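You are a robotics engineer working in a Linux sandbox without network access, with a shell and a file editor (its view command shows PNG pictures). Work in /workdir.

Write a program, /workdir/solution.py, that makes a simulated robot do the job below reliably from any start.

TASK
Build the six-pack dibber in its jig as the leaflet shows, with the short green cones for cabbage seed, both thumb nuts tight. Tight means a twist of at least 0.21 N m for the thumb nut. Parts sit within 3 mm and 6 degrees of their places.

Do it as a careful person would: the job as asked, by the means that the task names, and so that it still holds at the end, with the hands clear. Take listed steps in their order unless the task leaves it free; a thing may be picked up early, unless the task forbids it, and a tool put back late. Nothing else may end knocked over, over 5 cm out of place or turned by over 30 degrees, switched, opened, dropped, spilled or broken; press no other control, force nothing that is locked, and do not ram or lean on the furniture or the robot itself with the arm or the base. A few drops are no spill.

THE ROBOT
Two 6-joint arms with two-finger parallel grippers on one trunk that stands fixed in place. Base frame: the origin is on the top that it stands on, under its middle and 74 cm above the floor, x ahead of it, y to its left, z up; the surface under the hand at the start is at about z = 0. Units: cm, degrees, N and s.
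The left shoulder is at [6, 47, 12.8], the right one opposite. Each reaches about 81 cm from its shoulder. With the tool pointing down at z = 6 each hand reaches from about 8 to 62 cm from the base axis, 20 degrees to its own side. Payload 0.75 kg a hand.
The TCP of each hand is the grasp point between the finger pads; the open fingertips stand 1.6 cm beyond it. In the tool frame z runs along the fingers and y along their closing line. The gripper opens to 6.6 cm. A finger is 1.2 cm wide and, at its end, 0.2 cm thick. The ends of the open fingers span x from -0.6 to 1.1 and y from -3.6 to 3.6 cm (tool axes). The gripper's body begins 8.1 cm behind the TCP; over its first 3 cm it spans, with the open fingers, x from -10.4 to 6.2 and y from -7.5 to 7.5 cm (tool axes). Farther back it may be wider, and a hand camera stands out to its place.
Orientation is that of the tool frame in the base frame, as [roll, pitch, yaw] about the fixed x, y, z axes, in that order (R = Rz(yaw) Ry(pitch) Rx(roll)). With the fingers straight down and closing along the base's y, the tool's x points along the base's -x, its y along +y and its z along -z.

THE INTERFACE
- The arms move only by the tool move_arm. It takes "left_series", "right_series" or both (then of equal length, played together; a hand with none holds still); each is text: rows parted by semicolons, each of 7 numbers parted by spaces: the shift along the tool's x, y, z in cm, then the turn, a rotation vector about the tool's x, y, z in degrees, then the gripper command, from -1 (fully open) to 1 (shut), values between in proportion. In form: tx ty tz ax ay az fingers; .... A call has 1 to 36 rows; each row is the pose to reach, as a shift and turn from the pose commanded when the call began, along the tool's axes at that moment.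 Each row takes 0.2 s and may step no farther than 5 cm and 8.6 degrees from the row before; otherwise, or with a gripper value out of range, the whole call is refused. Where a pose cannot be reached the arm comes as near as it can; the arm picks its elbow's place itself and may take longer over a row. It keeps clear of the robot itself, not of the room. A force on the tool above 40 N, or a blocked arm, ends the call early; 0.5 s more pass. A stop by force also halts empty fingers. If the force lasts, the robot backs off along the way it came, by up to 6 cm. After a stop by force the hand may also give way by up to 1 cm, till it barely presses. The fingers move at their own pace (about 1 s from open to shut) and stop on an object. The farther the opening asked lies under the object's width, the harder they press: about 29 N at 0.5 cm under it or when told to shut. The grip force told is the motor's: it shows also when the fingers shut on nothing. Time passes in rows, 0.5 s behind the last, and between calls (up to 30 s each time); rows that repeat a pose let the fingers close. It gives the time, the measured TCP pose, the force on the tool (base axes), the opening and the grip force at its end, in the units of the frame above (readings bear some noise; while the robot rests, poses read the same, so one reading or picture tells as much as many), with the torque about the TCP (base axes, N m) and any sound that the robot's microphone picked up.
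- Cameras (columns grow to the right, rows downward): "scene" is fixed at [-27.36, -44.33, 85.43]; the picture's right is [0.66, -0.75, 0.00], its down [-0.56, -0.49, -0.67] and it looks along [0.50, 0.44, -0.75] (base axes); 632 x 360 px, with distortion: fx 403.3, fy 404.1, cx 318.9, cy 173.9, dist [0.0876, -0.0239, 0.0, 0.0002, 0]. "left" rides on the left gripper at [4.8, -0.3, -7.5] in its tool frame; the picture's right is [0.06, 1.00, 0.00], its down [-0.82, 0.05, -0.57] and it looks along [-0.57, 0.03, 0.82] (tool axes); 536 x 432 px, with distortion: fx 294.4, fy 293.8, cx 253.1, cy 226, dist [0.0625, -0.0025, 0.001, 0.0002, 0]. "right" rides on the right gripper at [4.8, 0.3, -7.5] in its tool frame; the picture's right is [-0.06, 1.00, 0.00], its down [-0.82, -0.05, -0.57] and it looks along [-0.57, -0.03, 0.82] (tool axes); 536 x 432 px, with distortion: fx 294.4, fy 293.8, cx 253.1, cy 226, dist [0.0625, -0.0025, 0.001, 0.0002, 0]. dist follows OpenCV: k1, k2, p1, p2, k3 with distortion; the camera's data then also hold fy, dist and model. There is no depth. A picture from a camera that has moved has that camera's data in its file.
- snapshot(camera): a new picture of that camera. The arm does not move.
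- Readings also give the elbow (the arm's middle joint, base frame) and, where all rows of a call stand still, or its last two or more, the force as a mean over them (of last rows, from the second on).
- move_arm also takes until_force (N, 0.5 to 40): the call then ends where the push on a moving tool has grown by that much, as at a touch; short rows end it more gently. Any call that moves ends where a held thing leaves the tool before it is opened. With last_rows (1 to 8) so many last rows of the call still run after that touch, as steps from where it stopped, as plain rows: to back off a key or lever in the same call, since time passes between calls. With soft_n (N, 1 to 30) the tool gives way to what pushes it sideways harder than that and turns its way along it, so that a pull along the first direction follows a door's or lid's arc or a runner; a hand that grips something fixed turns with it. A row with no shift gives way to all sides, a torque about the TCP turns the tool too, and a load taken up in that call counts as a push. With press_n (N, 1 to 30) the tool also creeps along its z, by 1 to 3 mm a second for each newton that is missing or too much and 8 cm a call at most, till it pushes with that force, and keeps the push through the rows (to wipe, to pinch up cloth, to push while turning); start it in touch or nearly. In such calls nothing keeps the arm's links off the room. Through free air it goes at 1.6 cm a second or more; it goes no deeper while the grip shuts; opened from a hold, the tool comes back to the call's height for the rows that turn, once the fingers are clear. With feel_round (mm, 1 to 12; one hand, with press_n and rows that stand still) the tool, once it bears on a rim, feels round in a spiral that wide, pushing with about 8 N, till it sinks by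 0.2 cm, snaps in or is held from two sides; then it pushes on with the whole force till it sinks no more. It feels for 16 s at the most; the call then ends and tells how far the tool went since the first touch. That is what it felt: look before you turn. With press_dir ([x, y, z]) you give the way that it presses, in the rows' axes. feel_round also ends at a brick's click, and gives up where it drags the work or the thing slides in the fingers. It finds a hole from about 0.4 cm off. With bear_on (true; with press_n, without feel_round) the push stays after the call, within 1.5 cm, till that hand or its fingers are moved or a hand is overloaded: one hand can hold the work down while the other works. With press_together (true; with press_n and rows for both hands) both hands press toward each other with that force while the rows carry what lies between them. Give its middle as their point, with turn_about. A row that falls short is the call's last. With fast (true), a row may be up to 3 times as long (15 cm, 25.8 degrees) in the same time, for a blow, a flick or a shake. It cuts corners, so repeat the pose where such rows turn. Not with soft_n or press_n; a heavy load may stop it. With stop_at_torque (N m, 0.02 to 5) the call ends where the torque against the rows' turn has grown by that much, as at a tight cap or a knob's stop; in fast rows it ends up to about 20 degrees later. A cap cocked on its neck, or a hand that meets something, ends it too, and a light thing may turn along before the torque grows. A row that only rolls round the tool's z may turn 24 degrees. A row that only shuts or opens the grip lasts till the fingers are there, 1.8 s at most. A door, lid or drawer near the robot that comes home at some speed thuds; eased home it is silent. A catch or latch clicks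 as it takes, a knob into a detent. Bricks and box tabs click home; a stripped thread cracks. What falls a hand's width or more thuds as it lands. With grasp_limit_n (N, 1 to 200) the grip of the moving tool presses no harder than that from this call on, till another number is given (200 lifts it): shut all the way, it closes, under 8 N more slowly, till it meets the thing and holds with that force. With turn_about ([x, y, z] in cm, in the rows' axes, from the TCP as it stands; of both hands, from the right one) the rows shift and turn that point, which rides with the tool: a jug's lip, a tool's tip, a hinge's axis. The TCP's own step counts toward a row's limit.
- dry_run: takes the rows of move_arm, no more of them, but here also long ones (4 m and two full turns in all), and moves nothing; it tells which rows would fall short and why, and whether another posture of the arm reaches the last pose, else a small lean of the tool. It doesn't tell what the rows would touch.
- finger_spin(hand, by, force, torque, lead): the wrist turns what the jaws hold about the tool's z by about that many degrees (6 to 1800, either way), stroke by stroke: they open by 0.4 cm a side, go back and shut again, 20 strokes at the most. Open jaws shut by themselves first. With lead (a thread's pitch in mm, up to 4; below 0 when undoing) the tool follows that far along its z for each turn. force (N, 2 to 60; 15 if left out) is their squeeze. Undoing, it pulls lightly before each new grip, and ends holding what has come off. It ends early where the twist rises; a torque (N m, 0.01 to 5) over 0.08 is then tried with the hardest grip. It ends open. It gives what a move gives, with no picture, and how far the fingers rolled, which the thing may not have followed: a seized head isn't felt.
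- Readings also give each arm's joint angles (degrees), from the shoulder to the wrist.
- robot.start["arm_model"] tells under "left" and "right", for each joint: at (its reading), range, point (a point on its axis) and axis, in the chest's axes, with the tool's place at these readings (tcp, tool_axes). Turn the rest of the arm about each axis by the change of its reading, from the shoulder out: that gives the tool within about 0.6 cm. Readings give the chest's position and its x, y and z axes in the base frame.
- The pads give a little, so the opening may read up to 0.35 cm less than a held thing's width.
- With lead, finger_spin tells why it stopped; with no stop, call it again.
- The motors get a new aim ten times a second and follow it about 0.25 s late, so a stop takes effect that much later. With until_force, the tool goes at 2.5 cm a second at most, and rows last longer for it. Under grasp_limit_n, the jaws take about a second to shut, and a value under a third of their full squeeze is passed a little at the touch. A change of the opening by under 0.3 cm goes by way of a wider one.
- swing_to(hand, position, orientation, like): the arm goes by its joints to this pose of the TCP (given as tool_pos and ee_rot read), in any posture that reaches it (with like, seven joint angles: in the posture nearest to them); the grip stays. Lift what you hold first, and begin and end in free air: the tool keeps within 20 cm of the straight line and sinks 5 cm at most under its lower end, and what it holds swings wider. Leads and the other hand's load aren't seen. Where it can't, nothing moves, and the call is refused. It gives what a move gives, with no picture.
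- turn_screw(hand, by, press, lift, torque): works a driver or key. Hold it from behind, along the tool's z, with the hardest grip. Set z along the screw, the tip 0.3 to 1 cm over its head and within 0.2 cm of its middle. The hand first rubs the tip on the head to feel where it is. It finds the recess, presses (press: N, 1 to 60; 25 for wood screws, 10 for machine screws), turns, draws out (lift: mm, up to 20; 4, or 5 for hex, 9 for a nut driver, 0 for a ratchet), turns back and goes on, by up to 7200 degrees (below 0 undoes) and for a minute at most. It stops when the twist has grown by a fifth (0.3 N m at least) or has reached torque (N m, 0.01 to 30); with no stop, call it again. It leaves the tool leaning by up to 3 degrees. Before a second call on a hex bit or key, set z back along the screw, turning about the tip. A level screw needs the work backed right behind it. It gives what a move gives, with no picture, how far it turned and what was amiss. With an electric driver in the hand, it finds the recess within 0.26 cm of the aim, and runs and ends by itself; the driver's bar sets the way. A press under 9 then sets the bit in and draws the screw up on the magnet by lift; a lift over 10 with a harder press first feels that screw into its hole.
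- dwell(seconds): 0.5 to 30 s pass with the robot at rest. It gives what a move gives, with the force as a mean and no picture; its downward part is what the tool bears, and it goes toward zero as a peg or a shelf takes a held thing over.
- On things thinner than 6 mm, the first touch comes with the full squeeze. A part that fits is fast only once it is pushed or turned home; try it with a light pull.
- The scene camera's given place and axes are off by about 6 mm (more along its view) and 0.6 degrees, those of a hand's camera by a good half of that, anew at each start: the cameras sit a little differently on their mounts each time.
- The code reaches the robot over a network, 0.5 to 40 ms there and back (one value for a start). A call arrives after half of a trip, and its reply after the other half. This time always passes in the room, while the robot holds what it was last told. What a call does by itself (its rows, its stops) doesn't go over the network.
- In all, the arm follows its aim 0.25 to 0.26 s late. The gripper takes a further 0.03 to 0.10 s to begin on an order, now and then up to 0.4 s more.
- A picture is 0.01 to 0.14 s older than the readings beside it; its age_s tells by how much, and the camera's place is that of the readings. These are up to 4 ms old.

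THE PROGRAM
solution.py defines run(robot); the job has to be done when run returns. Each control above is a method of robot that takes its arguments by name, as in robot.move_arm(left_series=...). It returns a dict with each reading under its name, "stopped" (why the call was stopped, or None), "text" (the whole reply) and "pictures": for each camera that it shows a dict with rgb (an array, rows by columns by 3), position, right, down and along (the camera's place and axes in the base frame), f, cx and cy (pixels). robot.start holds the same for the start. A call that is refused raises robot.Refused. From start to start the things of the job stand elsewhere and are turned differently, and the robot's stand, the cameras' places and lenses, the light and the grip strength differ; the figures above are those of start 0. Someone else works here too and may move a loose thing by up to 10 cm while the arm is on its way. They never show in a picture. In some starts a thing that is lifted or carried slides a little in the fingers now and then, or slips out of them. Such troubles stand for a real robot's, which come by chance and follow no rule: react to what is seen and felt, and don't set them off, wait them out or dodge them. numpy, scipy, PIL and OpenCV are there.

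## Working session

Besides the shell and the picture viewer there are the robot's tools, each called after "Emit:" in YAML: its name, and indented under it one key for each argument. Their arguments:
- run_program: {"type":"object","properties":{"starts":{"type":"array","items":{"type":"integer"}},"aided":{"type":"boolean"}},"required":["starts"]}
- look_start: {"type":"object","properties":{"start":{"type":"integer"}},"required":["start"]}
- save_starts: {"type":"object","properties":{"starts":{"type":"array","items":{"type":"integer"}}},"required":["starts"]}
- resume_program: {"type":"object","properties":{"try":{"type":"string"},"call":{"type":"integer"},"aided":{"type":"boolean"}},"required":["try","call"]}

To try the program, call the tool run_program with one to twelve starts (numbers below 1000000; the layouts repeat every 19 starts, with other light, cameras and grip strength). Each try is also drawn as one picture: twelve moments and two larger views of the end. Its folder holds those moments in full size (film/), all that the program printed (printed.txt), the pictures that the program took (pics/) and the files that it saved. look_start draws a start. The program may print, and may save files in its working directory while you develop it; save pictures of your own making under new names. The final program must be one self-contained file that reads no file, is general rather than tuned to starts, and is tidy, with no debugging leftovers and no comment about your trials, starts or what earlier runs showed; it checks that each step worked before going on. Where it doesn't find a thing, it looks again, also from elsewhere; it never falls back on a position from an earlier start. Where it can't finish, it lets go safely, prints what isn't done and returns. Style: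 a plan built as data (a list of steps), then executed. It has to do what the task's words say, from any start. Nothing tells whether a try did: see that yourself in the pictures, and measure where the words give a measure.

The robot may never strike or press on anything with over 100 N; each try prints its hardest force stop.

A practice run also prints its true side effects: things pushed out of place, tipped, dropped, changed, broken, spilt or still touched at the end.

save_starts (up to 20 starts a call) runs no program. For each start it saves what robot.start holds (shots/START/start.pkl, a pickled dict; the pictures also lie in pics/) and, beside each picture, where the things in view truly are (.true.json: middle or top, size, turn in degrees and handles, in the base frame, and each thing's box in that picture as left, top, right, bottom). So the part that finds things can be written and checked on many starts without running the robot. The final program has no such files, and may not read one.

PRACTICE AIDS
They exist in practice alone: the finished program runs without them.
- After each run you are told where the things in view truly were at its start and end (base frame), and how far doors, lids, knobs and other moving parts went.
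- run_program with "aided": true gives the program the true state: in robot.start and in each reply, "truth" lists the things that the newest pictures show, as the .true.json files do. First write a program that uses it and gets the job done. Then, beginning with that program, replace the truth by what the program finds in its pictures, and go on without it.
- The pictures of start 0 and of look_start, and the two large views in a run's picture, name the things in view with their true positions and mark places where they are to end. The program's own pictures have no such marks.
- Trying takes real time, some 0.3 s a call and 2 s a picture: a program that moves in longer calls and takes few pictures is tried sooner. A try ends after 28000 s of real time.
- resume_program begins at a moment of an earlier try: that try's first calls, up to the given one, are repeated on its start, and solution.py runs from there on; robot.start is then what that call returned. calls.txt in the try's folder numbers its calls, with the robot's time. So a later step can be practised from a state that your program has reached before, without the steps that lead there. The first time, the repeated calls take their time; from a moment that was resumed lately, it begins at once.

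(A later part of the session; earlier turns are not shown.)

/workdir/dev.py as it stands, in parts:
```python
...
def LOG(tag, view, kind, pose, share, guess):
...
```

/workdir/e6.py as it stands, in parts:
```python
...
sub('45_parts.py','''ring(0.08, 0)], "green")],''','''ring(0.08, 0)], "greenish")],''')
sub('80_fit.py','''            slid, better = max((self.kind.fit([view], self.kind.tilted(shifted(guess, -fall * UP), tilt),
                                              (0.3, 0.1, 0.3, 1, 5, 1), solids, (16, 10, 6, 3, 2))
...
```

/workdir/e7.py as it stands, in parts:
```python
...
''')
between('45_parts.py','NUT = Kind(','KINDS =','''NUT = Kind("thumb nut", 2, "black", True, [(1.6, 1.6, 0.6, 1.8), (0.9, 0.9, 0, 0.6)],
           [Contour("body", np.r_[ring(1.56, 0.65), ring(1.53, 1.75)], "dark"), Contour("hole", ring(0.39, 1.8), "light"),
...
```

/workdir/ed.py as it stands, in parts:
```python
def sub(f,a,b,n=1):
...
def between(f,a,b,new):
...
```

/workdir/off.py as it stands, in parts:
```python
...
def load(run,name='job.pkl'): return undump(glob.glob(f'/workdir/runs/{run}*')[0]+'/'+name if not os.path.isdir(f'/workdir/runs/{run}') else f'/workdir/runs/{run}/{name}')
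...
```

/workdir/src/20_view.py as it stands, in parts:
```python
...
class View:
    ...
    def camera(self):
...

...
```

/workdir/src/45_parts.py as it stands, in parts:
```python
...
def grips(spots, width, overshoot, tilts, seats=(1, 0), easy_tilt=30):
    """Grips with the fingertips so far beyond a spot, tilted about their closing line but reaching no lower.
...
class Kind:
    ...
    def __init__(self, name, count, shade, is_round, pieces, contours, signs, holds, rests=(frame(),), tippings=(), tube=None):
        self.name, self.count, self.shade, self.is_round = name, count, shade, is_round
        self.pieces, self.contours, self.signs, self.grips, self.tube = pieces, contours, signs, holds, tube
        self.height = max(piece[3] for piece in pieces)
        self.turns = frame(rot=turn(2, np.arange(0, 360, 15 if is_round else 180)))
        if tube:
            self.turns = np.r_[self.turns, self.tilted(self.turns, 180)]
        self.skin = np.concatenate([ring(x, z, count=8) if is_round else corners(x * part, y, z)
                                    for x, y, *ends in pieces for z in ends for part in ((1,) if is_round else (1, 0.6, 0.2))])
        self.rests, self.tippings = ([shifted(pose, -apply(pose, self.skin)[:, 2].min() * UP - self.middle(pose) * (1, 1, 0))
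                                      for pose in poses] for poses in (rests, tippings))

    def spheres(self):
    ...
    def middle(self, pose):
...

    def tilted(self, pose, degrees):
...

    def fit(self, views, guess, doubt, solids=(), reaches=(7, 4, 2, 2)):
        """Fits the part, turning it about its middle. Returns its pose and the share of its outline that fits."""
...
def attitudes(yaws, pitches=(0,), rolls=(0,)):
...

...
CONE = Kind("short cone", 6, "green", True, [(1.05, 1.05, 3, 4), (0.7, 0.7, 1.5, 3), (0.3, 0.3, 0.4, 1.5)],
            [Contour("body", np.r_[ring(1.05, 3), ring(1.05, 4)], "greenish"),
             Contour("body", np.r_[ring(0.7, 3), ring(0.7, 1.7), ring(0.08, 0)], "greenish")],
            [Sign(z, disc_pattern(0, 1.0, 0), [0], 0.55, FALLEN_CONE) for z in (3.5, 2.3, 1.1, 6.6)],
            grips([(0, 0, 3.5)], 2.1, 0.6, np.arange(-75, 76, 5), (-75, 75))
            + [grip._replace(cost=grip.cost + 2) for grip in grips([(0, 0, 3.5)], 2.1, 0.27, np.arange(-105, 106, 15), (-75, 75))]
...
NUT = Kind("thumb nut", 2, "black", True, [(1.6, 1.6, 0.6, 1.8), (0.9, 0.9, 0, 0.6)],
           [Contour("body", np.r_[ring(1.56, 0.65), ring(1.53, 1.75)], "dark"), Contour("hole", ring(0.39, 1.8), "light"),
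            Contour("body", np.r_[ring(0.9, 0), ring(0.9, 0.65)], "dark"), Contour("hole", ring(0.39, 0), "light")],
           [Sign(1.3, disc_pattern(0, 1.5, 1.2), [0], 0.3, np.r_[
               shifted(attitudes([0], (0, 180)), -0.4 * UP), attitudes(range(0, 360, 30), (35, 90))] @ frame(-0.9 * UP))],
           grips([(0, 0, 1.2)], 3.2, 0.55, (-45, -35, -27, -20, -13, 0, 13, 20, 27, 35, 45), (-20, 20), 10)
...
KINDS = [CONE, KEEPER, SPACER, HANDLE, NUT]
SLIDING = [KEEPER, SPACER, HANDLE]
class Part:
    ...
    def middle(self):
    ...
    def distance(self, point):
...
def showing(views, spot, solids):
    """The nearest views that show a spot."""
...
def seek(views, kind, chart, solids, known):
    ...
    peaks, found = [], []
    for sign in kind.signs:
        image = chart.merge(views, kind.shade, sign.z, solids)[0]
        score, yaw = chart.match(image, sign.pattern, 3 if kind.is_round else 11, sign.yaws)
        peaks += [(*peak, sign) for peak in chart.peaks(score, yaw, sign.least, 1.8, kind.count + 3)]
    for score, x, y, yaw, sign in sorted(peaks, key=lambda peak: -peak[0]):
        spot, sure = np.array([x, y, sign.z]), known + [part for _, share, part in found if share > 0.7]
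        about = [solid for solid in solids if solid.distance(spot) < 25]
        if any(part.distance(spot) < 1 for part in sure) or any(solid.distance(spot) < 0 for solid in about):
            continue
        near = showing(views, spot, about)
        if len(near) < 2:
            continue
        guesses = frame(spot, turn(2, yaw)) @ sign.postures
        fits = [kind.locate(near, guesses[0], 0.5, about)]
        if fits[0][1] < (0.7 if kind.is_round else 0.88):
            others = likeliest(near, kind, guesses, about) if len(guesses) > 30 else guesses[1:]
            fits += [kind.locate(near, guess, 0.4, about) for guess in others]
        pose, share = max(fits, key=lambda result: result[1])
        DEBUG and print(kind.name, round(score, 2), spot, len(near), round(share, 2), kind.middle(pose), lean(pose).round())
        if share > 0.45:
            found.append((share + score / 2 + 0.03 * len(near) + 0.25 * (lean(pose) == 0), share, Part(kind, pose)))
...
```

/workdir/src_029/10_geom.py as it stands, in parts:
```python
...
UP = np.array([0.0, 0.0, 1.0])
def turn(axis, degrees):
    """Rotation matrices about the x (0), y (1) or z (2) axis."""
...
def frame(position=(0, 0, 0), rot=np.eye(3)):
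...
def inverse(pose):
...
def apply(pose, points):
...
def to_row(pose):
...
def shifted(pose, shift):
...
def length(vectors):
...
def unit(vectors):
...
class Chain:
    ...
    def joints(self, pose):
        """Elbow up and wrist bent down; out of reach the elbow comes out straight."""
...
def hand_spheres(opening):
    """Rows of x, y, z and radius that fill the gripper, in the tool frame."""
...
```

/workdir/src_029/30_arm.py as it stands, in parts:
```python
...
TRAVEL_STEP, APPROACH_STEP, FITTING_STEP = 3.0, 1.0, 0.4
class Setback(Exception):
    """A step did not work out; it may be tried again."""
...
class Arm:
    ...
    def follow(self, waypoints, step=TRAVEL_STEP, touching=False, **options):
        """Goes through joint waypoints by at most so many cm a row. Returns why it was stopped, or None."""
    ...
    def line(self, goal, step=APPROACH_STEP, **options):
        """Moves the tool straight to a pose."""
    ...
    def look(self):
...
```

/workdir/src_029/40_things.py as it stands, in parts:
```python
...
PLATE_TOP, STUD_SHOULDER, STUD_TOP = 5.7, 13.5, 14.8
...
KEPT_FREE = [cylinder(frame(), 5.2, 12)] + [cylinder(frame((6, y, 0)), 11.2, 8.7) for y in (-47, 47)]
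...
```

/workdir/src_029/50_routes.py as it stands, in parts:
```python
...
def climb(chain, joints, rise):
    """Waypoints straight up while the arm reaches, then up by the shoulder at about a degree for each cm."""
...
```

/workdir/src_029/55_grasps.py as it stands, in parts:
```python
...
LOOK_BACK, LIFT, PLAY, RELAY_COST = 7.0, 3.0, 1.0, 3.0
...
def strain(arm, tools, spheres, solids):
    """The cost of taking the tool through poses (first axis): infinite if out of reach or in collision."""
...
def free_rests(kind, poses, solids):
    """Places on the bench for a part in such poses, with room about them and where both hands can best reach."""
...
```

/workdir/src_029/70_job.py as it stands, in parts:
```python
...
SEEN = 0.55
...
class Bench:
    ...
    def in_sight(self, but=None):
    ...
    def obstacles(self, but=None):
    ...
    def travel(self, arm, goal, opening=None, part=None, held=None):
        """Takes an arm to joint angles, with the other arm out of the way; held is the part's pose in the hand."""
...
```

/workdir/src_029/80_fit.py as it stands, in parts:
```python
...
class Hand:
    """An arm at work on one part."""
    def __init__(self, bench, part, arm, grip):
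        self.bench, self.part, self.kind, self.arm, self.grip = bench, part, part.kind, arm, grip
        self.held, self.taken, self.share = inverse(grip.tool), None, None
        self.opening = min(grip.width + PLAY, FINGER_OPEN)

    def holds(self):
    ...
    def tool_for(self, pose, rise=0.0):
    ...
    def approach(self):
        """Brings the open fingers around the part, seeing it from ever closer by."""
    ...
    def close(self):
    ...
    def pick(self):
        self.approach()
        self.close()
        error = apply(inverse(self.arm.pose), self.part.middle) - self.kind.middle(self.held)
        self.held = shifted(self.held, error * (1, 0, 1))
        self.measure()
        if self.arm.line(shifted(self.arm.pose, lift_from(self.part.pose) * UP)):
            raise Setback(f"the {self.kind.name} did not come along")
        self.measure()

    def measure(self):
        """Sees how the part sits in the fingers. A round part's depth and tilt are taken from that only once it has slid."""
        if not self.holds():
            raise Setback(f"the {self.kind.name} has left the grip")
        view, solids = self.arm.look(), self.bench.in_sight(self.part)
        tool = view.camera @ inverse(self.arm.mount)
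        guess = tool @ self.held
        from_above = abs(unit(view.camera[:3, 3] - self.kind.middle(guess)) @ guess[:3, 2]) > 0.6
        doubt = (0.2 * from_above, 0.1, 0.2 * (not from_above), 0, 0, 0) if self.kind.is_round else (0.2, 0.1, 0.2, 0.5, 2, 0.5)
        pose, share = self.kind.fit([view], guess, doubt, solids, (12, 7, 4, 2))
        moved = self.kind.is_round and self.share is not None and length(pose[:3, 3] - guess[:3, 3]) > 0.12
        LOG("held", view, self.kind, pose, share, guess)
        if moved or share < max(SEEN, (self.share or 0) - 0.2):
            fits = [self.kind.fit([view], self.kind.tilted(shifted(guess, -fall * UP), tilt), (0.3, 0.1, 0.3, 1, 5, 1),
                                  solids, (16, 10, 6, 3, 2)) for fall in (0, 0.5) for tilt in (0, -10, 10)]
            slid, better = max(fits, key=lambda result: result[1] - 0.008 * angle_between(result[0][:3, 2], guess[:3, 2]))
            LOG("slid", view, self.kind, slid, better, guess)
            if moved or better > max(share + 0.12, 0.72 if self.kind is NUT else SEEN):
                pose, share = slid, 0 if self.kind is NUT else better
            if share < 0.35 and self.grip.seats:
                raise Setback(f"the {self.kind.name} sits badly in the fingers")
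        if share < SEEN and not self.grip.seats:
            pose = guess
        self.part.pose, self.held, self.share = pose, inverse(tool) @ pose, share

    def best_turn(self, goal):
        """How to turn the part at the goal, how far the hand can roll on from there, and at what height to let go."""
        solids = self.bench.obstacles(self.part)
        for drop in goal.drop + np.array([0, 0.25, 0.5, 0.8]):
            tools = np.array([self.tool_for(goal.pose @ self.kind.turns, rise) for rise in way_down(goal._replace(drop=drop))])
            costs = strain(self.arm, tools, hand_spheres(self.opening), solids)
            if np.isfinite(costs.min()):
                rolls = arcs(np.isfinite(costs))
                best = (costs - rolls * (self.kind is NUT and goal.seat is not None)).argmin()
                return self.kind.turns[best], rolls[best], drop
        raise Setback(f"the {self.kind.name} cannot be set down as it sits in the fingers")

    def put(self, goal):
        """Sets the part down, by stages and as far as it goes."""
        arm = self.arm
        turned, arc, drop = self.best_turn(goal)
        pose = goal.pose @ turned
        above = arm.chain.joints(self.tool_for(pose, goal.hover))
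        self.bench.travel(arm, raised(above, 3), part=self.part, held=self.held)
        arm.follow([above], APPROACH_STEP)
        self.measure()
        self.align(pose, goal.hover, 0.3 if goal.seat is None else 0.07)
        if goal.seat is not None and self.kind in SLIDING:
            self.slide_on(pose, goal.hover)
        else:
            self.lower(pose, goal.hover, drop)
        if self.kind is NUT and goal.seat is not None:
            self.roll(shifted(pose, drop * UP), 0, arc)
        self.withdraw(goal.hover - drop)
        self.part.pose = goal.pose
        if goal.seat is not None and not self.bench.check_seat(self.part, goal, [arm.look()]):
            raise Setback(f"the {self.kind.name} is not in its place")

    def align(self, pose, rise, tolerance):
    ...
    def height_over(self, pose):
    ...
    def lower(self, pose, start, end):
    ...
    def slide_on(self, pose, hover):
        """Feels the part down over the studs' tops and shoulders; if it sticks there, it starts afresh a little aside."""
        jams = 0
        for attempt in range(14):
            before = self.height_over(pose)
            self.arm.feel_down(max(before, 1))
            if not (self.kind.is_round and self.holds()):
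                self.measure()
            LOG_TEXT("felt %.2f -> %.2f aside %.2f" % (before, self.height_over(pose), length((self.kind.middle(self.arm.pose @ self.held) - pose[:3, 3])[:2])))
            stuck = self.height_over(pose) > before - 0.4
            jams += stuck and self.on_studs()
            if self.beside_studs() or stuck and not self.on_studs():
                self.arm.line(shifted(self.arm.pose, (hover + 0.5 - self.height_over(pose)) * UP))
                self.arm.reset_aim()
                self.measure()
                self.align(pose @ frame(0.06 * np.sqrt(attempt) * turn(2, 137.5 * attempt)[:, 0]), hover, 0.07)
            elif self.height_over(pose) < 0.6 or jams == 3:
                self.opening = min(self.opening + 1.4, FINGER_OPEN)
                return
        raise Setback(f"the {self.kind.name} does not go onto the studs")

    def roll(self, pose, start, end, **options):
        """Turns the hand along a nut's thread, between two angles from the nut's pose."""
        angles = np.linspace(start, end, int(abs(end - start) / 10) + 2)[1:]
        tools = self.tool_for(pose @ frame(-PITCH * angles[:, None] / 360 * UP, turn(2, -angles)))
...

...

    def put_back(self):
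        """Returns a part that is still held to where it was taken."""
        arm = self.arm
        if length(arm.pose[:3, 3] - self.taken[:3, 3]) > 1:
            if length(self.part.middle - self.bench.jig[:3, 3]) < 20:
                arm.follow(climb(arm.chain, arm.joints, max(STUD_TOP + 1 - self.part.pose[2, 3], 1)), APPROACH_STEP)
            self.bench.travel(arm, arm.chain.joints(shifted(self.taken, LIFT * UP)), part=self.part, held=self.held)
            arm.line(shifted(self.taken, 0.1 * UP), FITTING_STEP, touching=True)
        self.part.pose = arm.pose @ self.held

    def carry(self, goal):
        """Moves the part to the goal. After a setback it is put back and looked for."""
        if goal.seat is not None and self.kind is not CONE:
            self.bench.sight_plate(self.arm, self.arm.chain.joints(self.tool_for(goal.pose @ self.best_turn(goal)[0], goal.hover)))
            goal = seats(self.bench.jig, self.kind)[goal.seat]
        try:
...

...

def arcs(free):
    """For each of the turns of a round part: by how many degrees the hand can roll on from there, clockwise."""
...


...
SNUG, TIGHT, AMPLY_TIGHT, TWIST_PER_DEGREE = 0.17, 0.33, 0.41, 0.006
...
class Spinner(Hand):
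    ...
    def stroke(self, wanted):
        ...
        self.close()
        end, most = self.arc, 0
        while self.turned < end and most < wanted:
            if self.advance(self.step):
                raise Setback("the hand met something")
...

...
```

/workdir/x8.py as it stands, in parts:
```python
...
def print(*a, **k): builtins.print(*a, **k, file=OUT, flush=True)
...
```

```bash
cd /workdir; cat > e8.py <<'E'
from ed import *
sub('45_parts.py','''        if any(part.distance(spot) < 1 for part in sure) or any(solid.distance(spot) < 0 for solid in about):
            continue
        near = showing(views, spot, about)
        if len(near) < 2:
            continue
''','''        if any(part.distance(spot) < 1 for part in sure) or any(solid.distance(spot) < 0 for solid in about):
            continue
        near = showing(views, spot, about)
        if len(near) < 2 or any(solid.distance(spot) < 0.4 for solid in KEPT_FREE):
            continue
''')
sub('45_parts.py','''        self.rests, self.tippings = ([shifted(pose, -apply(pose, self.skin)[:, 2].min() * UP - self.middle(pose) * (1, 1, 0))
                                      for pose in poses] for poses in (rests, tippings))
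''','''        self.rests, self.tippings = self.grounded(rests), self.grounded(tippings)

    def grounded(self, poses):
        """The poses shifted onto the bench at the origin."""
        return [shifted(pose, -apply(pose, self.skin)[:, 2].min() * UP - self.middle(pose) * (1, 1, 0)) for pose in poses]
''')
between('80_fit.py','    def measure(self):','    def best_turn','''    def measure(self):
        """Sees how the part sits in the fingers. A round one may have slid down, a long one may also have tipped."""
        if not self.holds():
            raise Setback(f"the {self.kind.name} has left the grip")
        kind, view, solids = self.kind, self.arm.look(), self.bench.in_sight(self.part)
        tool = view.camera @ inverse(self.arm.mount)
        guess = tool @ self.held
        from_above = abs(unit(view.camera[:3, 3] - kind.middle(guess)) @ guess[:3, 2]) > 0.6
        doubt = (0.2 * from_above, 0.1, 0.2 * (not from_above), 0, 0, 0) if kind.is_round else (0.25, 0.1, 0.25, 0.5, 3, 0.5)
        tries = [(0, 0, 5), (0, 0, 12), (0.3, 0, 5), (0.6, 0, 9)]
        if not kind.is_round:
            tries += [(fall, tilt, 16) for fall in (0, 0.5) for tilt in (-10, 10)]
        merit = -np.inf
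        for fall, tilt, reach in tries:
            if merit < 0.9:
                fitted, fitting = kind.fit([view], kind.tilted(shifted(guess, -fall * UP), tilt), doubt, solids,
                                           (reach, 0.6 * reach, 3, 2))
                if fitting - 0.3 * fall - 0.01 * abs(tilt) > merit:
                    merit, pose, share, fallen = fitting - 0.3 * fall - 0.01 * abs(tilt), fitted, fitting, fall
        LOG("slid" if fallen else "held", view, kind, pose, share, guess)
        if self.grip.seats and (share < 0.35 or kind is NUT and fallen > 0.5):
            raise Setback(f"the {kind.name} sits badly in the fingers")
        if share < SEEN and not self.grip.seats:
            pose = guess
        self.part.pose, self.held = pose, inverse(tool) @ pose

''')
sub('80_fit.py','''self.held, self.taken, self.share = inverse(grip.tool), None, None''','''self.held, self.taken = inverse(grip.tool), None''')
sub('80_fit.py','''        self.approach()
        self.close()
        error''','''        self.approach()
        for _ in range(3):
            if self.arm.resting:
                self.arm.line(shifted(self.arm.pose, 0.1 * UP), touching=True)
        self.close()
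        error''')
sub('80_fit.py','''        if goal.seat is not None and self.kind in SLIDING:
            self.slide_on(pose, goal.hover)
        else:
            self.lower(pose, goal.hover, drop)
        if self.kind is NUT and goal.seat is not None:
            self.roll(shifted(pose, drop * UP), 0, arc)
''','''        if goal.seat is None or self.kind is CONE:
            self.lower(pose, goal.hover, drop)
        elif self.kind is NUT:
            self.roll(shifted(self.find_thread(pose, goal.hover, drop), drop * UP), 0, arc)
        else:
            self.slide_on(pose, goal.hover)
''')
sub('80_fit.py','''                self.align(pose @ frame(0.06 * np.sqrt(attempt) * turn(2, 137.5 * attempt)[:, 0]), hover, 0.07)''','''                self.align(pose @ spiral(0.06, attempt), hover, 0.07)''')
sub('80_fit.py','''    def roll(self, pose''','''    def find_thread(self, pose, hover, drop):
        """Dabs a nut on the stud's top, and round about, till it sinks into the lead-in. Returns its pose there."""
        places, heights = [pose] + [pose @ spiral(0.11, count) for count in range(4, 16)], []
        for place in places:
            self.dab(place, hover, drop)
            heights.append(self.height_over(pose))
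            if heights[-1] < max(max(heights) - 0.15, 0.04):
                return place
        place = places[np.argmin(np.subtract(heights, 0.06 * (np.arange(len(places)) == 0)))]
        self.dab(place, hover, drop)
        return place

    def dab(self, pose, hover, drop):
        if self.height_over(pose) < hover - 0.3:
            self.arm.line(self.tool_for(pose, hover))
            self.align(pose, hover, 0.07)
        self.lower(pose, hover, drop)

    def roll(self, pose''')
between('80_fit.py','    def put_back(self):','    def carry','''    def put_back(self):
        """Sets a part that is still held down the way it lay: in the open, or else where it was taken."""
        arm, solids = self.arm, self.bench.obstacles(self.part)
        if length(arm.pose[:3, 3] - self.taken[:3, 3]) > 1:
            poses = self.kind.grounded(attitudes(range(0, 360, 45)) @ self.taken @ self.held)
            tools = np.array([self.taken] + [self.tool_for(rest.pose) for rest in free_rests(self.kind, poses, solids)])
            costs = strain(arm, np.array([tools, shifted(tools, LIFT * UP)]), hand_spheres(self.opening), solids)
            tool = tools[np.r_[20, costs[1:]].argmin()]
            if length(self.part.middle - self.bench.jig[:3, 3]) < 20:
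                arm.follow(climb(arm.chain, arm.joints, max(STUD_TOP + 1 - self.part.pose[2, 3], 1)), APPROACH_STEP)
            self.bench.travel(arm, arm.chain.joints(shifted(tool, LIFT * UP)), part=self.part, held=self.held)
            arm.line(shifted(tool, 0.1 * UP), FITTING_STEP, touching=True)
        self.part.pose = arm.pose @ self.held

''')
sub('80_fit.py','''def arcs(free):''','''def spiral(spacing, count):
    """Small shifts that cover a disc ever wider."""
    return frame(spacing * np.sqrt(count) * turn(2, 137.5 * count)[:, 0])


def arcs(free):''')
sub('80_fit.py','''        end, most = self.arc, 0
        while self.turned < end and most < wanted:
''','''        end, most, twist = self.arc, 0, 0
        while self.turned < end and most < wanted and not TIGHT < most > twist + 0.07:
''')
E
python3 e8.py; cat > t69.py <<'E'
# replay measure() on logged shots: new result against old and truth
from off import *
import off,types
names={'short cone':'short cone','keeper plate':'keeper','spacer':'spacer','handle':'handle','thumb nut':'nut'}
off.LOG=lambda tag,v,k,pose,share,guess: R.append((tag,pose,share))
tot={}
for r in sorted(sum([glob.glob('runs/%s_start*'%a) for a in sys.argv[1:]],[])):
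    L=pickle.load(open(r+'/log.pkl','rb')); b,S=load(r[5:]); b.parts=[]
    shots=[s for s in S if s[0] in('held','slid','placed')]
    for j,s in enumerate(shots):
        tag,v,k,pose,share,guess,n=s; kind=KINDS[k]
        if tag=='placed':
            if share>.55: b.parts.append(Part(kind,guess))
            continue
        if tag=='slid': continue
        if j+1<len(shots) and shots[j+1][0]=='slid' and shots[j+1][4]>share: pose,share=shots[j+1][3:5]
        tool=v.camera@inverse(v.arm.mount); R=[]
        h=Hand(b,Part(kind,guess),types.SimpleNamespace(look=lambda:v,mount=v.arm.mount),kind.grips[0]._replace(seats=True)); h.held=inverse(tool)@guess; h.holds=lambda:True
        try: h.measure(); bad=''
        except Setback: bad='BAD'
        t,p,sh=R[0]; m=frame((0,0,kind.height/2)); d=to_row(inverse(guess@m)@p@m); o=to_row(inverse(guess@m)@pose@m)
        tot.setdefault(kind.name,[]).append((sh,share,t=='slid',bad!=''))
        if (bad or length((d-o)[:3])>.2 or abs(d-o)[4]>2.5): print(r[5:8],r[-2:],n,kind.name[-4:],t,'new %.2f'%sh,d[[0,2,4]].round(1),'old %.2f'%share,o[[0,2,4]].round(1),bad)
for k,a in tot.items(): print(k,len(a),np.mean(a,0))
E
python3 t69.py 029 025 | sed 's/  */ /g'
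```

```text
025 26 153 cone slid new 0.74 [ 0.2 -0.3 -0. ] old 1.00 [ 0.3 -0.2 -10.3] 
025 26 283 cone held new 0.93 [ 0.1 -0. 0. ] old 1.00 [-0. -0.3 -0.2] 
025 26 326 late held new 0.85 [-0.2 0.1 -0.4] old 0.96 [ 0. -0. -0.] 
025 26 378 acer held new 0.75 [-0. 0. -0.] old 0.85 [-0.2 0. 4.1] 
025 26 419 ndle held new 0.99 [-0.2 0.1 0.1] old 0.99 [-0. 0. -0.] 
025 26 430 ndle held new 0.72 [0.8 0. 4.9] old 0.82 [ 0. -0. 5.3] 
025 26 446 ndle held new 0.99 [-0.1 0.1 1.1] old 0.99 [ 0. -0. 1.2] 
025 26 454 ndle held new 1.00 [-0.2 0.1 1.3] old 1.00 [ 0. -0. 1.3] 
025 26 458 ndle held new 0.99 [-0.2 0.1 1.1] old 0.99 [-0. 0. 1.1] 
025 26 462 ndle held new 0.95 [-0.2 0.1 -0. ] old 0.98 [-0. -0. -0.] 
025 28 200 cone slid new 1.00 [ 0. -0.3 0. ] old 0.99 [ 0. -0.3 2.6] 
025 28 247 late held new 0.98 [-0.1 0.1 -0.3] old 1.00 [0. 0. 0.] 
025 28 335 ndle held new 0.99 [-0.1 0.1 -0.5] old 0.99 [0.2 0. 0. ] 
025 28 401 ndle held new 1.00 [-0.1 0.1 -0.5] old 1.00 [ 0.1 -0. 0. ] 
025 28 403 ndle held new 0.99 [-0.2 0.1 -0.4] old 0.99 [-0. 0. -0.] 
025 28 411 ndle held new 1.00 [-0.2 0.1 -0.5] old 0.99 [ 0. -0. -0.] 
025 28 413 ndle held new 1.00 [-0.2 0.1 -0.5] old 1.00 [ 0. -0. -0.] 
025 29 85 cone held new 0.89 [-0.2 0. 0. ] old 1.00 [-0. -0.2 3.1] 
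025 29 299 late held new 0.93 [0.1 0.5 2.9] old 0.71 [0.1 0. 0. ] 
025 29 301 late held new 0.96 [-0. 0.5 2.9] old 0.72 [ 0. -0. -0.] 
025 29 675 late held new 0.97 [0.2 0.4 3. ] old 0.64 [0.1 0. 0. ] 
025 29 677 late held new 0.97 [0.1 0.4 3. ] old 0.64 [ 0. -0. -0.] 
025 29 680 late held new 0.98 [0.2 0.3 3.2] old 0.57 [-0. 0. -0.] 
025 29 686 late held new 0.97 [0.2 0.3 3.2] old 0.60 [-0. -0. 0.] 
025 29 692 late held new 0.93 [0.1 0.3 8. ] old 0.96 [0.3 0.2 8.1] 
025 29 898 late held new 0.97 [0.1 0.4 3.1] old 0.67 [ 0.1 0. -0. ] 
025 29 900 late held new 0.98 [0.1 0.4 2.8] old 0.69 [ 0.1 -0. 0. ] 
025 29 903 late held new 0.98 [0. 0.4 2.2] old 0.77 [ 0.1 0. -0. ] 
025 31 294 late held new 0.94 [-0.1 0.1 -0.6] old 0.96 [ 0.1 0. -0. ] 
025 31 296 late held new 0.98 [-0.2 0.1 -0.7] old 1.00 [-0. -0. 0.] 
025 31 299 late held new 0.94 [-0.2 0.1 -0.6] old 0.96 [0. 0. 0.] 
025 31 301 late held new 0.92 [-0.2 0.1 -0.6] old 0.95 [-0. 0. -0.] 
025 31 308 late held new 0.94 [-0.2 0.1 -0.6] old 0.96 [ 0. 0. -0.] 
025 31 310 late held new 1.00 [-0.3 0.1 -0.7] old 1.00 [-0. 0. -0.] 
025 31 317 late held new 0.96 [-0.2 0.1 -0.7] old 0.96 [ 0. -0. -0.] 
025 31 319 late held new 0.98 [-0.2 0.1 -0.7] old 1.00 [-0. 0. -0.] 
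025 31 325 late held new 0.92 [-0.2 0.1 -0.6] old 0.96 [0. 0. 0.] 
025 31 327 late held new 1.00 [-0.2 0.1 -0.6] old 0.98 [-0. -0. 0.] 
025 31 337 late held new 0.96 [-0.2 0.1 -0.6] old 0.94 [ 0. 0. -0.] 
025 31 339 late held new 1.00 [-0.2 0.1 -0.7] old 1.00 [-0. 0. -0.] 
025 31 347 late held new 0.94 [-0.2 0.1 -0.6] old 0.96 [-0. -0. 0.] 
025 31 349 late held new 0.90 [-0.2 0.1 -0.6] old 0.93 [-0. 0. 0.] 
025 31 352 late held new 0.93 [-0.2 0.1 -0.6] old 0.96 [ 0. 0. -0.] 
025 31 354 late held new 1.00 [-0.2 0.1 -0.6] old 1.00 [-0. -0. 0.] 
025 31 362 late held new 0.96 [-0.2 0.1 -0.6] old 0.96 [ 0. 0. -0.] 
025 31 364 late held new 0.98 [-0.2 0.1 -0.6] old 1.00 [-0. -0. 0.] 
025 31 371 late held new 0.94 [-0.2 0.1 -0.6] old 0.96 [0. 0. 0.] 
025 31 373 late held new 0.92 [-0.2 0.1 -0.6] old 0.93 [-0. -0. -0.] 
025 31 384 late held new 0.96 [-0.2 0.1 -0.6] old 0.94 [ 0. -0. 0.] 
025 31 386 late held new 0.92 [-0.2 0.1 -0.6] old 0.93 [-0. 0. 0.] 
025 31 394 late held new 0.94 [-0.2 0.1 -0.7] old 0.96 [ 0. 0. -0.] 
025 31 396 late held new 1.00 [-0.2 0.1 -0.7] old 1.00 [-0. 0. 0.] 
025 31 404 late held new 0.92 [-0.2 0.1 -0.7] old 0.96 [ 0. -0. 0.] 
025 31 406 late held new 0.93 [-0.3 0.1 -0.7] old 0.93 [-0. 0. 0.] 
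025 31 417 late held new 0.96 [-0.2 0.1 -0.7] old 0.96 [ 0. -0. -0.] 
025 31 635 late held new 1.00 [ 0.3 -0.1 -0.1] old 0.70 [ 0.1 0. -0. ] 
025 31 637 late held new 1.00 [ 0.2 -0.1 0.1] old 0.72 [ 0. -0. 0.] 
025 31 640 late held new 1.00 [ 0.2 -0.1 -0. ] old 0.69 [ 0. -0. -0.] 
025 31 653 late held new 1.00 [ 0.2 -0.1 -0. ] old 0.68 [-0. -0. -0.] 
025 31 656 late held new 0.84 [ 0.2 -0.1 0. ] old 0.61 [-0. 0. 0.] 
025 31 784 ndle held new 1.00 [ 0.3 -0.1 0.2] old 1.00 [0.1 0. 0. ] 
025 31 786 ndle held new 0.90 [ 0.3 -0.1 0.3] old 0.89 [ 0.4 -0.2 0.4] 
025 31 798 ndle held new 0.96 [ 0.2 -0.1 0.4] old 0.89 [-0. -0. 0.] 
025 31 809 ndle held new 0.96 [ 0.3 -0.1 1. ] old 0.96 [ 0.4 -0.2 1.1] 
025 31 837 ndle held new 0.96 [-0.1 0.1 1. ] old 0.97 [ 0.1 -0. 1. ] 
025 31 839 ndle held new 0.96 [-0.2 0.1 -0. ] old 0.96 [-0. 0. -0.] 
025 31 850 ndle held new 0.96 [-0.2 0.1 1.2] old 0.96 [0. 0. 1.2] 
025 31 852 ndle held new 0.97 [-0.2 0.1 -0.3] old 0.96 [ 0. -0. -0.] 
025 31 863 ndle held new 0.95 [-0.2 0.1 1. ] old 0.96 [-0.1 0. 1. ] 
025 31 865 ndle held new 0.97 [-0.2 0.1 -0.2] old 0.96 [ 0.1 -0. 0. ] 
025 31 873 ndle held new 0.97 [-0.1 0.1 1.2] old 0.97 [ 0.1 -0. 1.2] 
025 31 875 ndle held new 0.98 [-0.2 0.1 0. ] old 0.98 [-0. 0. 0.] 
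025 31 883 ndle held new 0.99 [-0.2 0.1 1.6] old 0.99 [-0. 0. 1.5] 
025 31 885 ndle held new 0.99 [-0.3 0.1 -0.5] old 0.99 [ 0.1 -0. 0. ] 
025 31 899 ndle held new 0.98 [-0.2 0.1 -0.4] old 0.98 [ 0.1 0. -0. ] 
025 31 904 ndle held new 0.98 [-0.3 0.1 1.1] old 0.99 [-0.1 0. 1.1] 
025 31 906 ndle held new 1.00 [-0.2 0.1 -0.7] old 1.00 [-0. 0. -0.7] 
025 31 911 ndle held new 0.98 [-0.1 0.1 1.2] old 0.99 [ 0.1 -0. 1.2] 
025 31 913 ndle held new 0.99 [-0.2 0.1 -0.2] old 0.99 [0.1 0. 0. ] 
025 31 922 ndle held new 0.99 [-0.3 0.1 0.8] old 0.99 [-0.1 0. 0.8] 
025 31 924 ndle held new 0.99 [-0.2 0.1 -0.5] old 1.00 [-0. -0. -0.6] 
025 31 936 ndle held new 0.99 [-0.2 0.1 1.2] old 0.99 [0. 0. 1.2] 
025 31 938 ndle held new 0.99 [-0.2 0.1 -0.8] old 0.99 [ 0.3 0. -0. ] 
025 31 945 ndle held new 0.99 [-0.2 0.1 1.4] old 1.00 [ 0. -0. 1.4] 
025 31 947 ndle held new 0.93 [-0.2 0.1 0. ] old 0.92 [ 0. 0. -0.] 
025 31 954 ndle held new 1.00 [-0.3 0.1 0.8] old 0.99 [-0. 0. 0.8] 
025 31 956 ndle held new 0.98 [-0.2 0.1 -1.3] old 1.00 [ 0. 0. -1.3] 
025 31 963 ndle held new 1.00 [-0.2 0.1 1.1] old 1.00 [ 0.1 -0. 1.1] 
025 31 965 ndle held new 0.98 [-0.2 0.1 -0.1] old 1.00 [0. 0. 0.] 
025 31 977 ndle held new 0.99 [-0.3 0.1 1. ] old 0.99 [-0.1 0. 1. ] 
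025 31 1019 ndle held new 0.99 [0.1 0. 1.2] old 0.99 [ 0.3 -0.1 1.2] 
025 31 1021 ndle held new 0.99 [-0.2 0.1 0. ] old 1.00 [-0. -0. 0.] 
025 31 1035 ndle held new 0.99 [-0.2 0.1 -0. ] old 1.00 [-0. -0. -0.] 
025 31 1047 ndle held new 1.00 [-0.2 0.1 1. ] old 1.00 [0. 0. 1.] 
025 31 1049 ndle held new 0.99 [-0.2 0.1 -0.8] old 0.99 [ 0. 0. -0.8] 
025 31 1058 ndle held new 1.00 [-0.2 0.1 1.3] old 1.00 [0. 0. 1.3] 
025 31 1060 ndle held new 1.00 [-0.3 0.1 -2.1] old 1.00 [-0.1 0. -2.1] 
025 31 1066 ndle held new 0.96 [-0.2 0.1 1.1] old 0.99 [0. 0. 1.2] 
025 31 1068 ndle held new 0.98 [-0.2 0.1 -0.1] old 1.00 [ 0. -0. 0.] 
025 31 1075 ndle held new 0.99 [-0.2 0.1 1. ] old 0.99 [ 0. -0. 1.] 
025 31 1077 ndle held new 0.99 [-0.2 0.1 -0.2] old 1.00 [ 0.1 -0. 0. ] 
025 31 1082 ndle held new 0.99 [-0.2 0.1 1.3] old 0.99 [-0. -0. 1.2] 
025 31 1084 ndle held new 0.99 [-0.3 0.1 -1.8] old 0.99 [-0.1 0. -1.8] 
025 31 1092 ndle held new 1.00 [-0.2 0.1 1. ] old 1.00 [ 0. -0. 1.] 
025 31 1094 ndle held new 1.00 [-0.2 0.1 -0.3] old 0.99 [ 0.1 -0. 0. ] 
025 31 1100 ndle held new 0.99 [-0.2 0.1 1.2] old 1.00 [-0. -0. 1.1] 
025 31 1102 ndle held new 0.99 [-0.2 0.1 -0.7] old 1.00 [ 0.2 -0. 0. ] 
025 31 1107 ndle held new 1.00 [-0.1 0.1 1.3] old 1.00 [0.1 0. 1.3] 
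025 31 1109 ndle held new 0.99 [-0.3 0.1 -1.9] old 0.99 [-0.1 0. -1.9] 
025 31 1114 ndle held new 1.00 [-0.2 0.1 1. ] old 0.99 [ 0. -0. 1.] 
025 31 1116 ndle held new 1.00 [-0.2 0.1 -1. ] old 1.00 [-0. 0. -0.9] 
025 31 1123 ndle held new 0.99 [-0.1 0.1 1.3] old 1.00 [ 0.1 -0. 1.2] 
025 31 1125 ndle held new 0.98 [-0.3 0.1 -2.4] old 1.00 [-0.1 0. -2.4] 
025 31 1132 ndle held new 1.00 [-0.1 0.1 1.3] old 0.99 [ 0.1 -0. 1.3] 
025 31 1134 ndle held new 0.96 [-0.3 0.1 -1.2] old 1.00 [-0.1 0. -1.2] 
025 31 1140 ndle held new 0.98 [-0.2 0.1 1.1] old 0.99 [ 0. -0. 1.1] 
025 31 1142 ndle held new 0.99 [-0.2 0.1 -1.2] old 0.99 [-0. 0. -1.2] 
025 31 1150 ndle held new 1.00 [-0.2 0.1 -0.4] old 0.98 [ 0.1 -0. 0. ] 
025 31 1162 ndle held new 1.00 [-0.3 0.1 1.5] old 1.00 [-0.1 0. 1.5] 
025 31 1192 ndle held new 1.00 [ 0.3 -0.1 -0.3] old 0.99 [ 0.2 -0. -0. ] 
025 31 1197 ndle held new 1.00 [ 0.2 -0. 0.6] old 0.95 [-0. -0. -0.] 
025 31 1207 ndle held new 0.98 [ 0.2 -0. 1.1] old 0.85 [-0.1 0. 0. ] 
025 31 1209 ndle held new 0.97 [ 0.3 -0. 0.9] old 0.97 [ 0. -0. 0.] 
025 31 1213 ndle held new 0.96 [ 0.4 -0. 5.4] old 0.96 [ 0.6 -0.2 5.5] 
025 31 1219 ndle held new 0.98 [-0.2 0.1 0.9] old 0.99 [-0. 0. 0.8] 
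025 31 1221 ndle held new 0.99 [-0.3 0.1 -0.1] old 1.00 [-0. 0. 0.] 
025 31 1227 ndle held new 0.98 [-0.2 0.1 0.9] old 0.99 [ 0. -0. 1.] 
025 31 1229 ndle held new 1.00 [-0.2 0.1 0. ] old 1.00 [-0. 0. 0.] 
025 31 1240 ndle held new 0.94 [-0.2 0.1 -0.1] old 0.98 [ 0. 0. -0.] 
025 31 1244 ndle held new 0.96 [-0.2 0.1 0.9] old 0.98 [-0. 0. 0.8] 
025 31 1246 ndle held new 1.00 [-0.2 0.1 0.2] old 1.00 [0. 0. 0.] 
025 31 1252 ndle held new 1.00 [-0.2 0.1 0.8] old 1.00 [ 0. -0. 0.8] 
025 31 1254 ndle held new 0.97 [-0.2 0.1 0. ] old 0.98 [-0. 0. 0.] 
025 31 1259 ndle held new 0.97 [-0.2 0.1 0.9] old 0.99 [0.1 0.2 2.4] 
025 31 1261 ndle held new 0.97 [-0.3 -0.1 -1.4] old 0.91 [-0. 0. -0.] 
025 31 1268 ndle held new 0.98 [-0.3 -0.1 0.4] old 1.00 [-0.1 -0.2 0.4] 
025 31 1273 ndle held new 1.00 [-0.2 0.1 -3.2] old 1.00 [-0. 0. -3.2] 
025 31 1275 ndle held new 0.99 [-0.3 0.1 -0.5] old 1.00 [-0.1 0. -0.5] 
025 36 153 cone held new 0.45 [-0. -0. 0.] old 0.70 [ 0.3 -0.3 -3. ] 
025 36 311 acer held new 0.00 [0. 0. 0.] old 0.29 [ -0.1 0. -11.6] BAD
025 36 337 acer held new 0.00 [ 0. -0. 0.] old 0.51 [-0.2 0.1 -8.7] BAD
025 36 361 acer held new 0.00 [-0. -0. -0.] old 0.37 [ -0.2 0. -15.8] BAD
025 36 383 acer held new 0.00 [ 0. -0. 0.] old 0.38 [ 0.2 0. -3.4] BAD
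025 36 405 acer held new 0.00 [ 0. -0. 0.] old 0.35 [-0.1 -0.1 -6.7] BAD
025 36 429 acer held new 0.00 [ 0. -0. -0.] old 0.32 [ -0.3 0.1 -11.9] BAD
025 36 519 ndle held new 1.00 [-0. 0. 1.] old 0.99 [ 0.1 -0.1 1. ] 
025 36 521 ndle held new 1.00 [-0.2 0.1 0. ] old 1.00 [-0. 0. 0.] 
025 36 526 ndle held new 1.00 [-0.1 0.1 -0.7] old 1.00 [ 0. 0. -0.7] 
025 36 528 ndle held new 1.00 [-0.2 0.1 -0.1] old 0.99 [ 0. -0. -0.] 
025 37 78 cone slid new 0.97 [ 0.1 -0.3 -0. ] old 0.83 [-0.1 0. -0. ] 
025 37 80 cone slid new 1.00 [ 0.2 -0.3 -0. ] old 0.88 [ 0. 0. -0.] 
025 37 83 cone slid new 1.00 [ 0.2 -0.3 0. ] old 0.88 [-0. 0. -0.] 
025 37 108 cone slid new 0.61 [ 0.4 -0.3 -0. ] old 0.94 [ 0.6 -0.3 -8.6] 
025 37 479 ndle held new 0.98 [-0.1 0.1 -2.2] old 0.98 [ 0.1 -0. 0. ] 
025 37 481 ndle held new 0.96 [-0.2 0.1 -2.2] old 0.94 [ 0. -0. 0.] 
025 37 489 ndle held new 0.99 [-0.2 0.1 -2.2] old 0.98 [-0. -0. -0.] 
025 39 123 cone slid new 0.71 [ 0.3 -0.3 -0. ] old 0.91 [ 0.4 -0.3 -6.4] 
025 39 220 cone held new 0.87 [-0. 0.2 0. ] old 0.93 [0.1 0.2 6.4] 
025 39 375 ndle held new 0.70 [ 0.9 -0. 4.7] old 0.82 [ 0.2 -0.1 5.1] 
025 40 216 cone slid new 0.97 [-0.3 -0.6 -0. ] old 1.00 [ 0.1 0.1 -0.7] 
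025 40 257 late held new 0.98 [-0.2 0.2 0.4] old 0.98 [-0. -0. -0.] 
025 40 259 late held new 1.00 [-0.1 0.2 0.3] old 1.00 [-0. -0. 0.] 
025 40 262 late held new 0.99 [-0.1 0.2 -0.1] old 1.00 [-0. 0. -0.] 
025 40 438 ndle held new 0.99 [-0.3 0.3 0.1] old 0.96 [ 0.1 0. -0. ] 
025 40 440 ndle held new 0.99 [-0.3 0.2 -0.1] old 0.99 [-0. 0. 0.] 
025 40 443 ndle held new 0.99 [-0.3 0.3 0.3] old 1.00 [ 0. -0. 0.] 
025 40 452 ndle held new 0.99 [-0.2 0.1 1. ] old 0.99 [-0. 0. 1.1] 
025 40 465 ndle held new 1.00 [-0.2 0.1 -0.1] old 1.00 [-0. 0. 0.] 
025 40 510 nut slid new 0.92 [-0.1 -0.3 0. ] old 0.92 [-0. -0.4 -3.7] 
025 41 101 cone slid new 0.97 [ 0.2 -0.3 -0. ] old 0.77 [ 0. 0. -0.] 
025 41 106 cone slid new 0.89 [ 0.2 -0.3 -0. ] old 0.73 [-0. -0. 0.] 
025 41 186 cone slid new 0.88 [-0.2 -0.3 -0. ] old 0.65 [-0.1 -0. -0. ] 
025 41 192 cone slid new 1.00 [-0.2 -0.6 -0. ] old 1.00 [-0.1 -0.2 0.9] 
025 42 307 acer slid new 0.87 [ 0.4 -0.3 -0. ] old 0.73 [-0. -0. 0.] 
025 42 310 acer slid new 0.87 [ 0.5 -0.3 0. ] old 0.78 [ 0. 0. -0.] 
025 42 312 acer slid new 0.87 [ 0.5 -0.3 -0. ] old 0.73 [-0. -0. -0.] 
025 42 323 acer slid new 0.89 [ 0.4 -0.3 0. ] old 0.76 [-0. 0. 0.] 
025 42 345 acer slid new 0.85 [ 0.5 -0.3 -0. ] old 0.76 [0. 0. 0.] 
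025 42 354 acer held new 0.75 [-0.2 0. 0. ] old 0.93 [ 0.3 -0.2 -5.2] 
025 42 418 ndle held new 0.78 [0.1 0. 2.5] old 0.79 [ 0.3 -0.1 2.6] 
025 42 474 nut held new 0.55 [ 0. -0. -0.] old 0.65 [ 0.1 0.2 -17.7] 
025 42 508 nut held new 0.52 [ 0. -0. 0.] old 0.66 [ 0.2 0.3 -24.2] 
025 42 539 nut held new 0.60 [0. 0. 0.] old 0.67 [ 0.2 0.3 -23.5] 
025 43 84 cone slid new 1.00 [ 0.2 -0.3 0. ] old 0.86 [-0. -0. -0.] 
025 43 86 cone slid new 1.00 [ 0.2 -0.3 0. ] old 0.86 [-0. 0. -0.] 
025 43 286 late held new 0.96 [-0.1 0.1 -0.6] old 0.96 [ 0.1 0. -0. ] 
025 43 288 late held new 0.88 [-0.2 0.1 -0.5] old 0.93 [-0. -0. 0.] 
025 43 335 late held new 0.96 [-0.2 0.1 -0.7] old 0.95 [ 0. 0. -0.] 
025 43 337 late held new 0.97 [-0.2 0.1 -0.6] old 1.00 [-0. 0. 0.] 
025 43 461 ndle held new 0.92 [ 0.2 -0.3 0.6] old 0.95 [ 0.4 -0.5 0.6] 
025 43 468 ndle held new 0.94 [-0.2 0.1 1.1] old 0.96 [-0. 0. 1.2] 
025 43 473 ndle held new 0.93 [-0.1 0.1 1.5] old 0.95 [ 0.1 -0. 1.6] 
025 43 475 ndle held new 0.92 [-0.2 0.1 -0.2] old 0.97 [-0. 0. -0.] 
025 43 477 ndle held new 0.93 [-0.2 0.1 1.2] old 0.97 [-0. 0. 1.2] 
025 43 491 ndle held new 0.93 [-0.2 0. 1.1] old 0.97 [ 0. -0.1 1.1] 
029 56 105 cone slid new 0.78 [ 0.4 -0.6 -0. ] old 1.00 [ 0.2 -0.3 1. ] 
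029 56 237 cone held new 0.24 [-0.3 -0. 0. ] old 0.56 [-0.4 0.6 5.1] BAD
029 56 239 cone held new 0.80 [-0.4 0. 0. ] old 0.99 [ 0. 0.2 -4.6] 
029 57 121 cone slid new 0.88 [ 0.3 -0.3 -0. ] old 0.74 [ 0. -0. -0.] 
029 58 79 cone slid new 0.84 [ 0.2 -0.3 -0. ] old 0.57 [-0.1 0. 0. ] 
029 59 149 cone held new 0.87 [-0. 0. -0.] old 0.91 [-0.2 0.3 1.9] 
029 60 77 cone slid new 0.95 [ 0.2 -0.3 -0. ] old 0.76 [ 0. -0. -0.] 
029 60 79 cone slid new 1.00 [ 0.1 -0.3 -0. ] old 0.86 [ 0. 0. -0.] 
029 60 175 cone slid new 0.78 [-0.1 -0.3 0. ] old 1.00 [-0.6 -0.5 12.4] 
029 60 209 cone slid new 0.84 [ 0.3 -0.3 0. ] old 0.67 [ 0. -0.1 0. ] 
029 60 215 cone held new 0.70 [-0. 0. 0.] old 0.96 [ 0.5 -0.3 5.3] 
029 61 192 cone slid new 0.97 [-0.1 -0.3 -0. ] old 0.56 [-0. 0. -0.] 
029 61 194 cone slid new 1.00 [-0.1 -0.3 0. ] old 0.81 [-0. 0. 0.] 
029 61 197 cone slid new 1.00 [-0.1 -0.3 0. ] old 0.81 [ 0.1 -0. 0. ] 
029 61 333 nut held new 0.57 [ 0. 0. -0.] old 0.63 [ 0.1 0.2 -6.7] 
029 61 336 nut held new 0.46 [ 0. 0. -0.] old 0.59 [-0. 0.3 3.9] 
029 62 278 acer held new 1.00 [-0.2 0. 0. ] old 1.00 [ 0.3 -0.5 -2.6] 
029 63 329 nut held new 0.67 [-0. 0. 0.] old 0.70 [ 0. 0. -3.7] 
029 64 148 cone slid new 0.81 [ 0.2 -0.3 0. ] old 0.65 [-0. 0. 0.] 
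029 65 131 cone slid new 1.00 [-0.1 -0.3 0. ] old 0.72 [-0.1 0. 0. ] 
029 65 263 acer held new 0.73 [ 0. 0. -0.] old 0.74 [ 0.1 -0.2 -0.1] 
029 65 315 ndle held new 0.69 [0.7 0.3 2.7] old 0.76 [-0.2 0.1 6. ] 
029 65 637 nut slid new 0.91 [ 0.1 -0.6 -0. ] old 0.61 [-0.1 -0. -0. ] BAD
029 65 639 nut held new 0.55 [ 0. -0. 0.] old 0.74 [ 0.2 -0.7 3.1] 
029 65 685 nut slid new 0.91 [ 0.3 -0.3 -0. ] old 0.69 [ 0.1 0. -0. ] 
029 65 687 nut slid new 0.71 [ 0.1 -0.3 0. ] old 0.79 [ 0.2 -0.5 3. ] 
029 66 151 cone held new 0.97 [ 0. -0. 0.] old 1.00 [ 0.1 -0.1 2.6] 
029 66 275 acer held new 1.00 [0.1 0. 0. ] old 1.00 [-0. -0.3 -0.7] 
029 66 303 ndle held new 0.93 [0. 0. 0.2] old 0.92 [0.1 0.3 3.2] 
029 66 308 ndle held new 0.77 [ 0.1 -0. 9.7] old 0.79 [ 0. -0.3 7. ] 
short cone 449 [0.95 0.95 0.06 0. ]
keeper plate 306 [0.96 0.94 0. 0. ]
spacer 229 [0.89 0.9 0.02 0.03]
handle 253 [0.96 0.96 0. 0. ]
thumb nut 142 [0.87 0.87 0.03 0.01]
```

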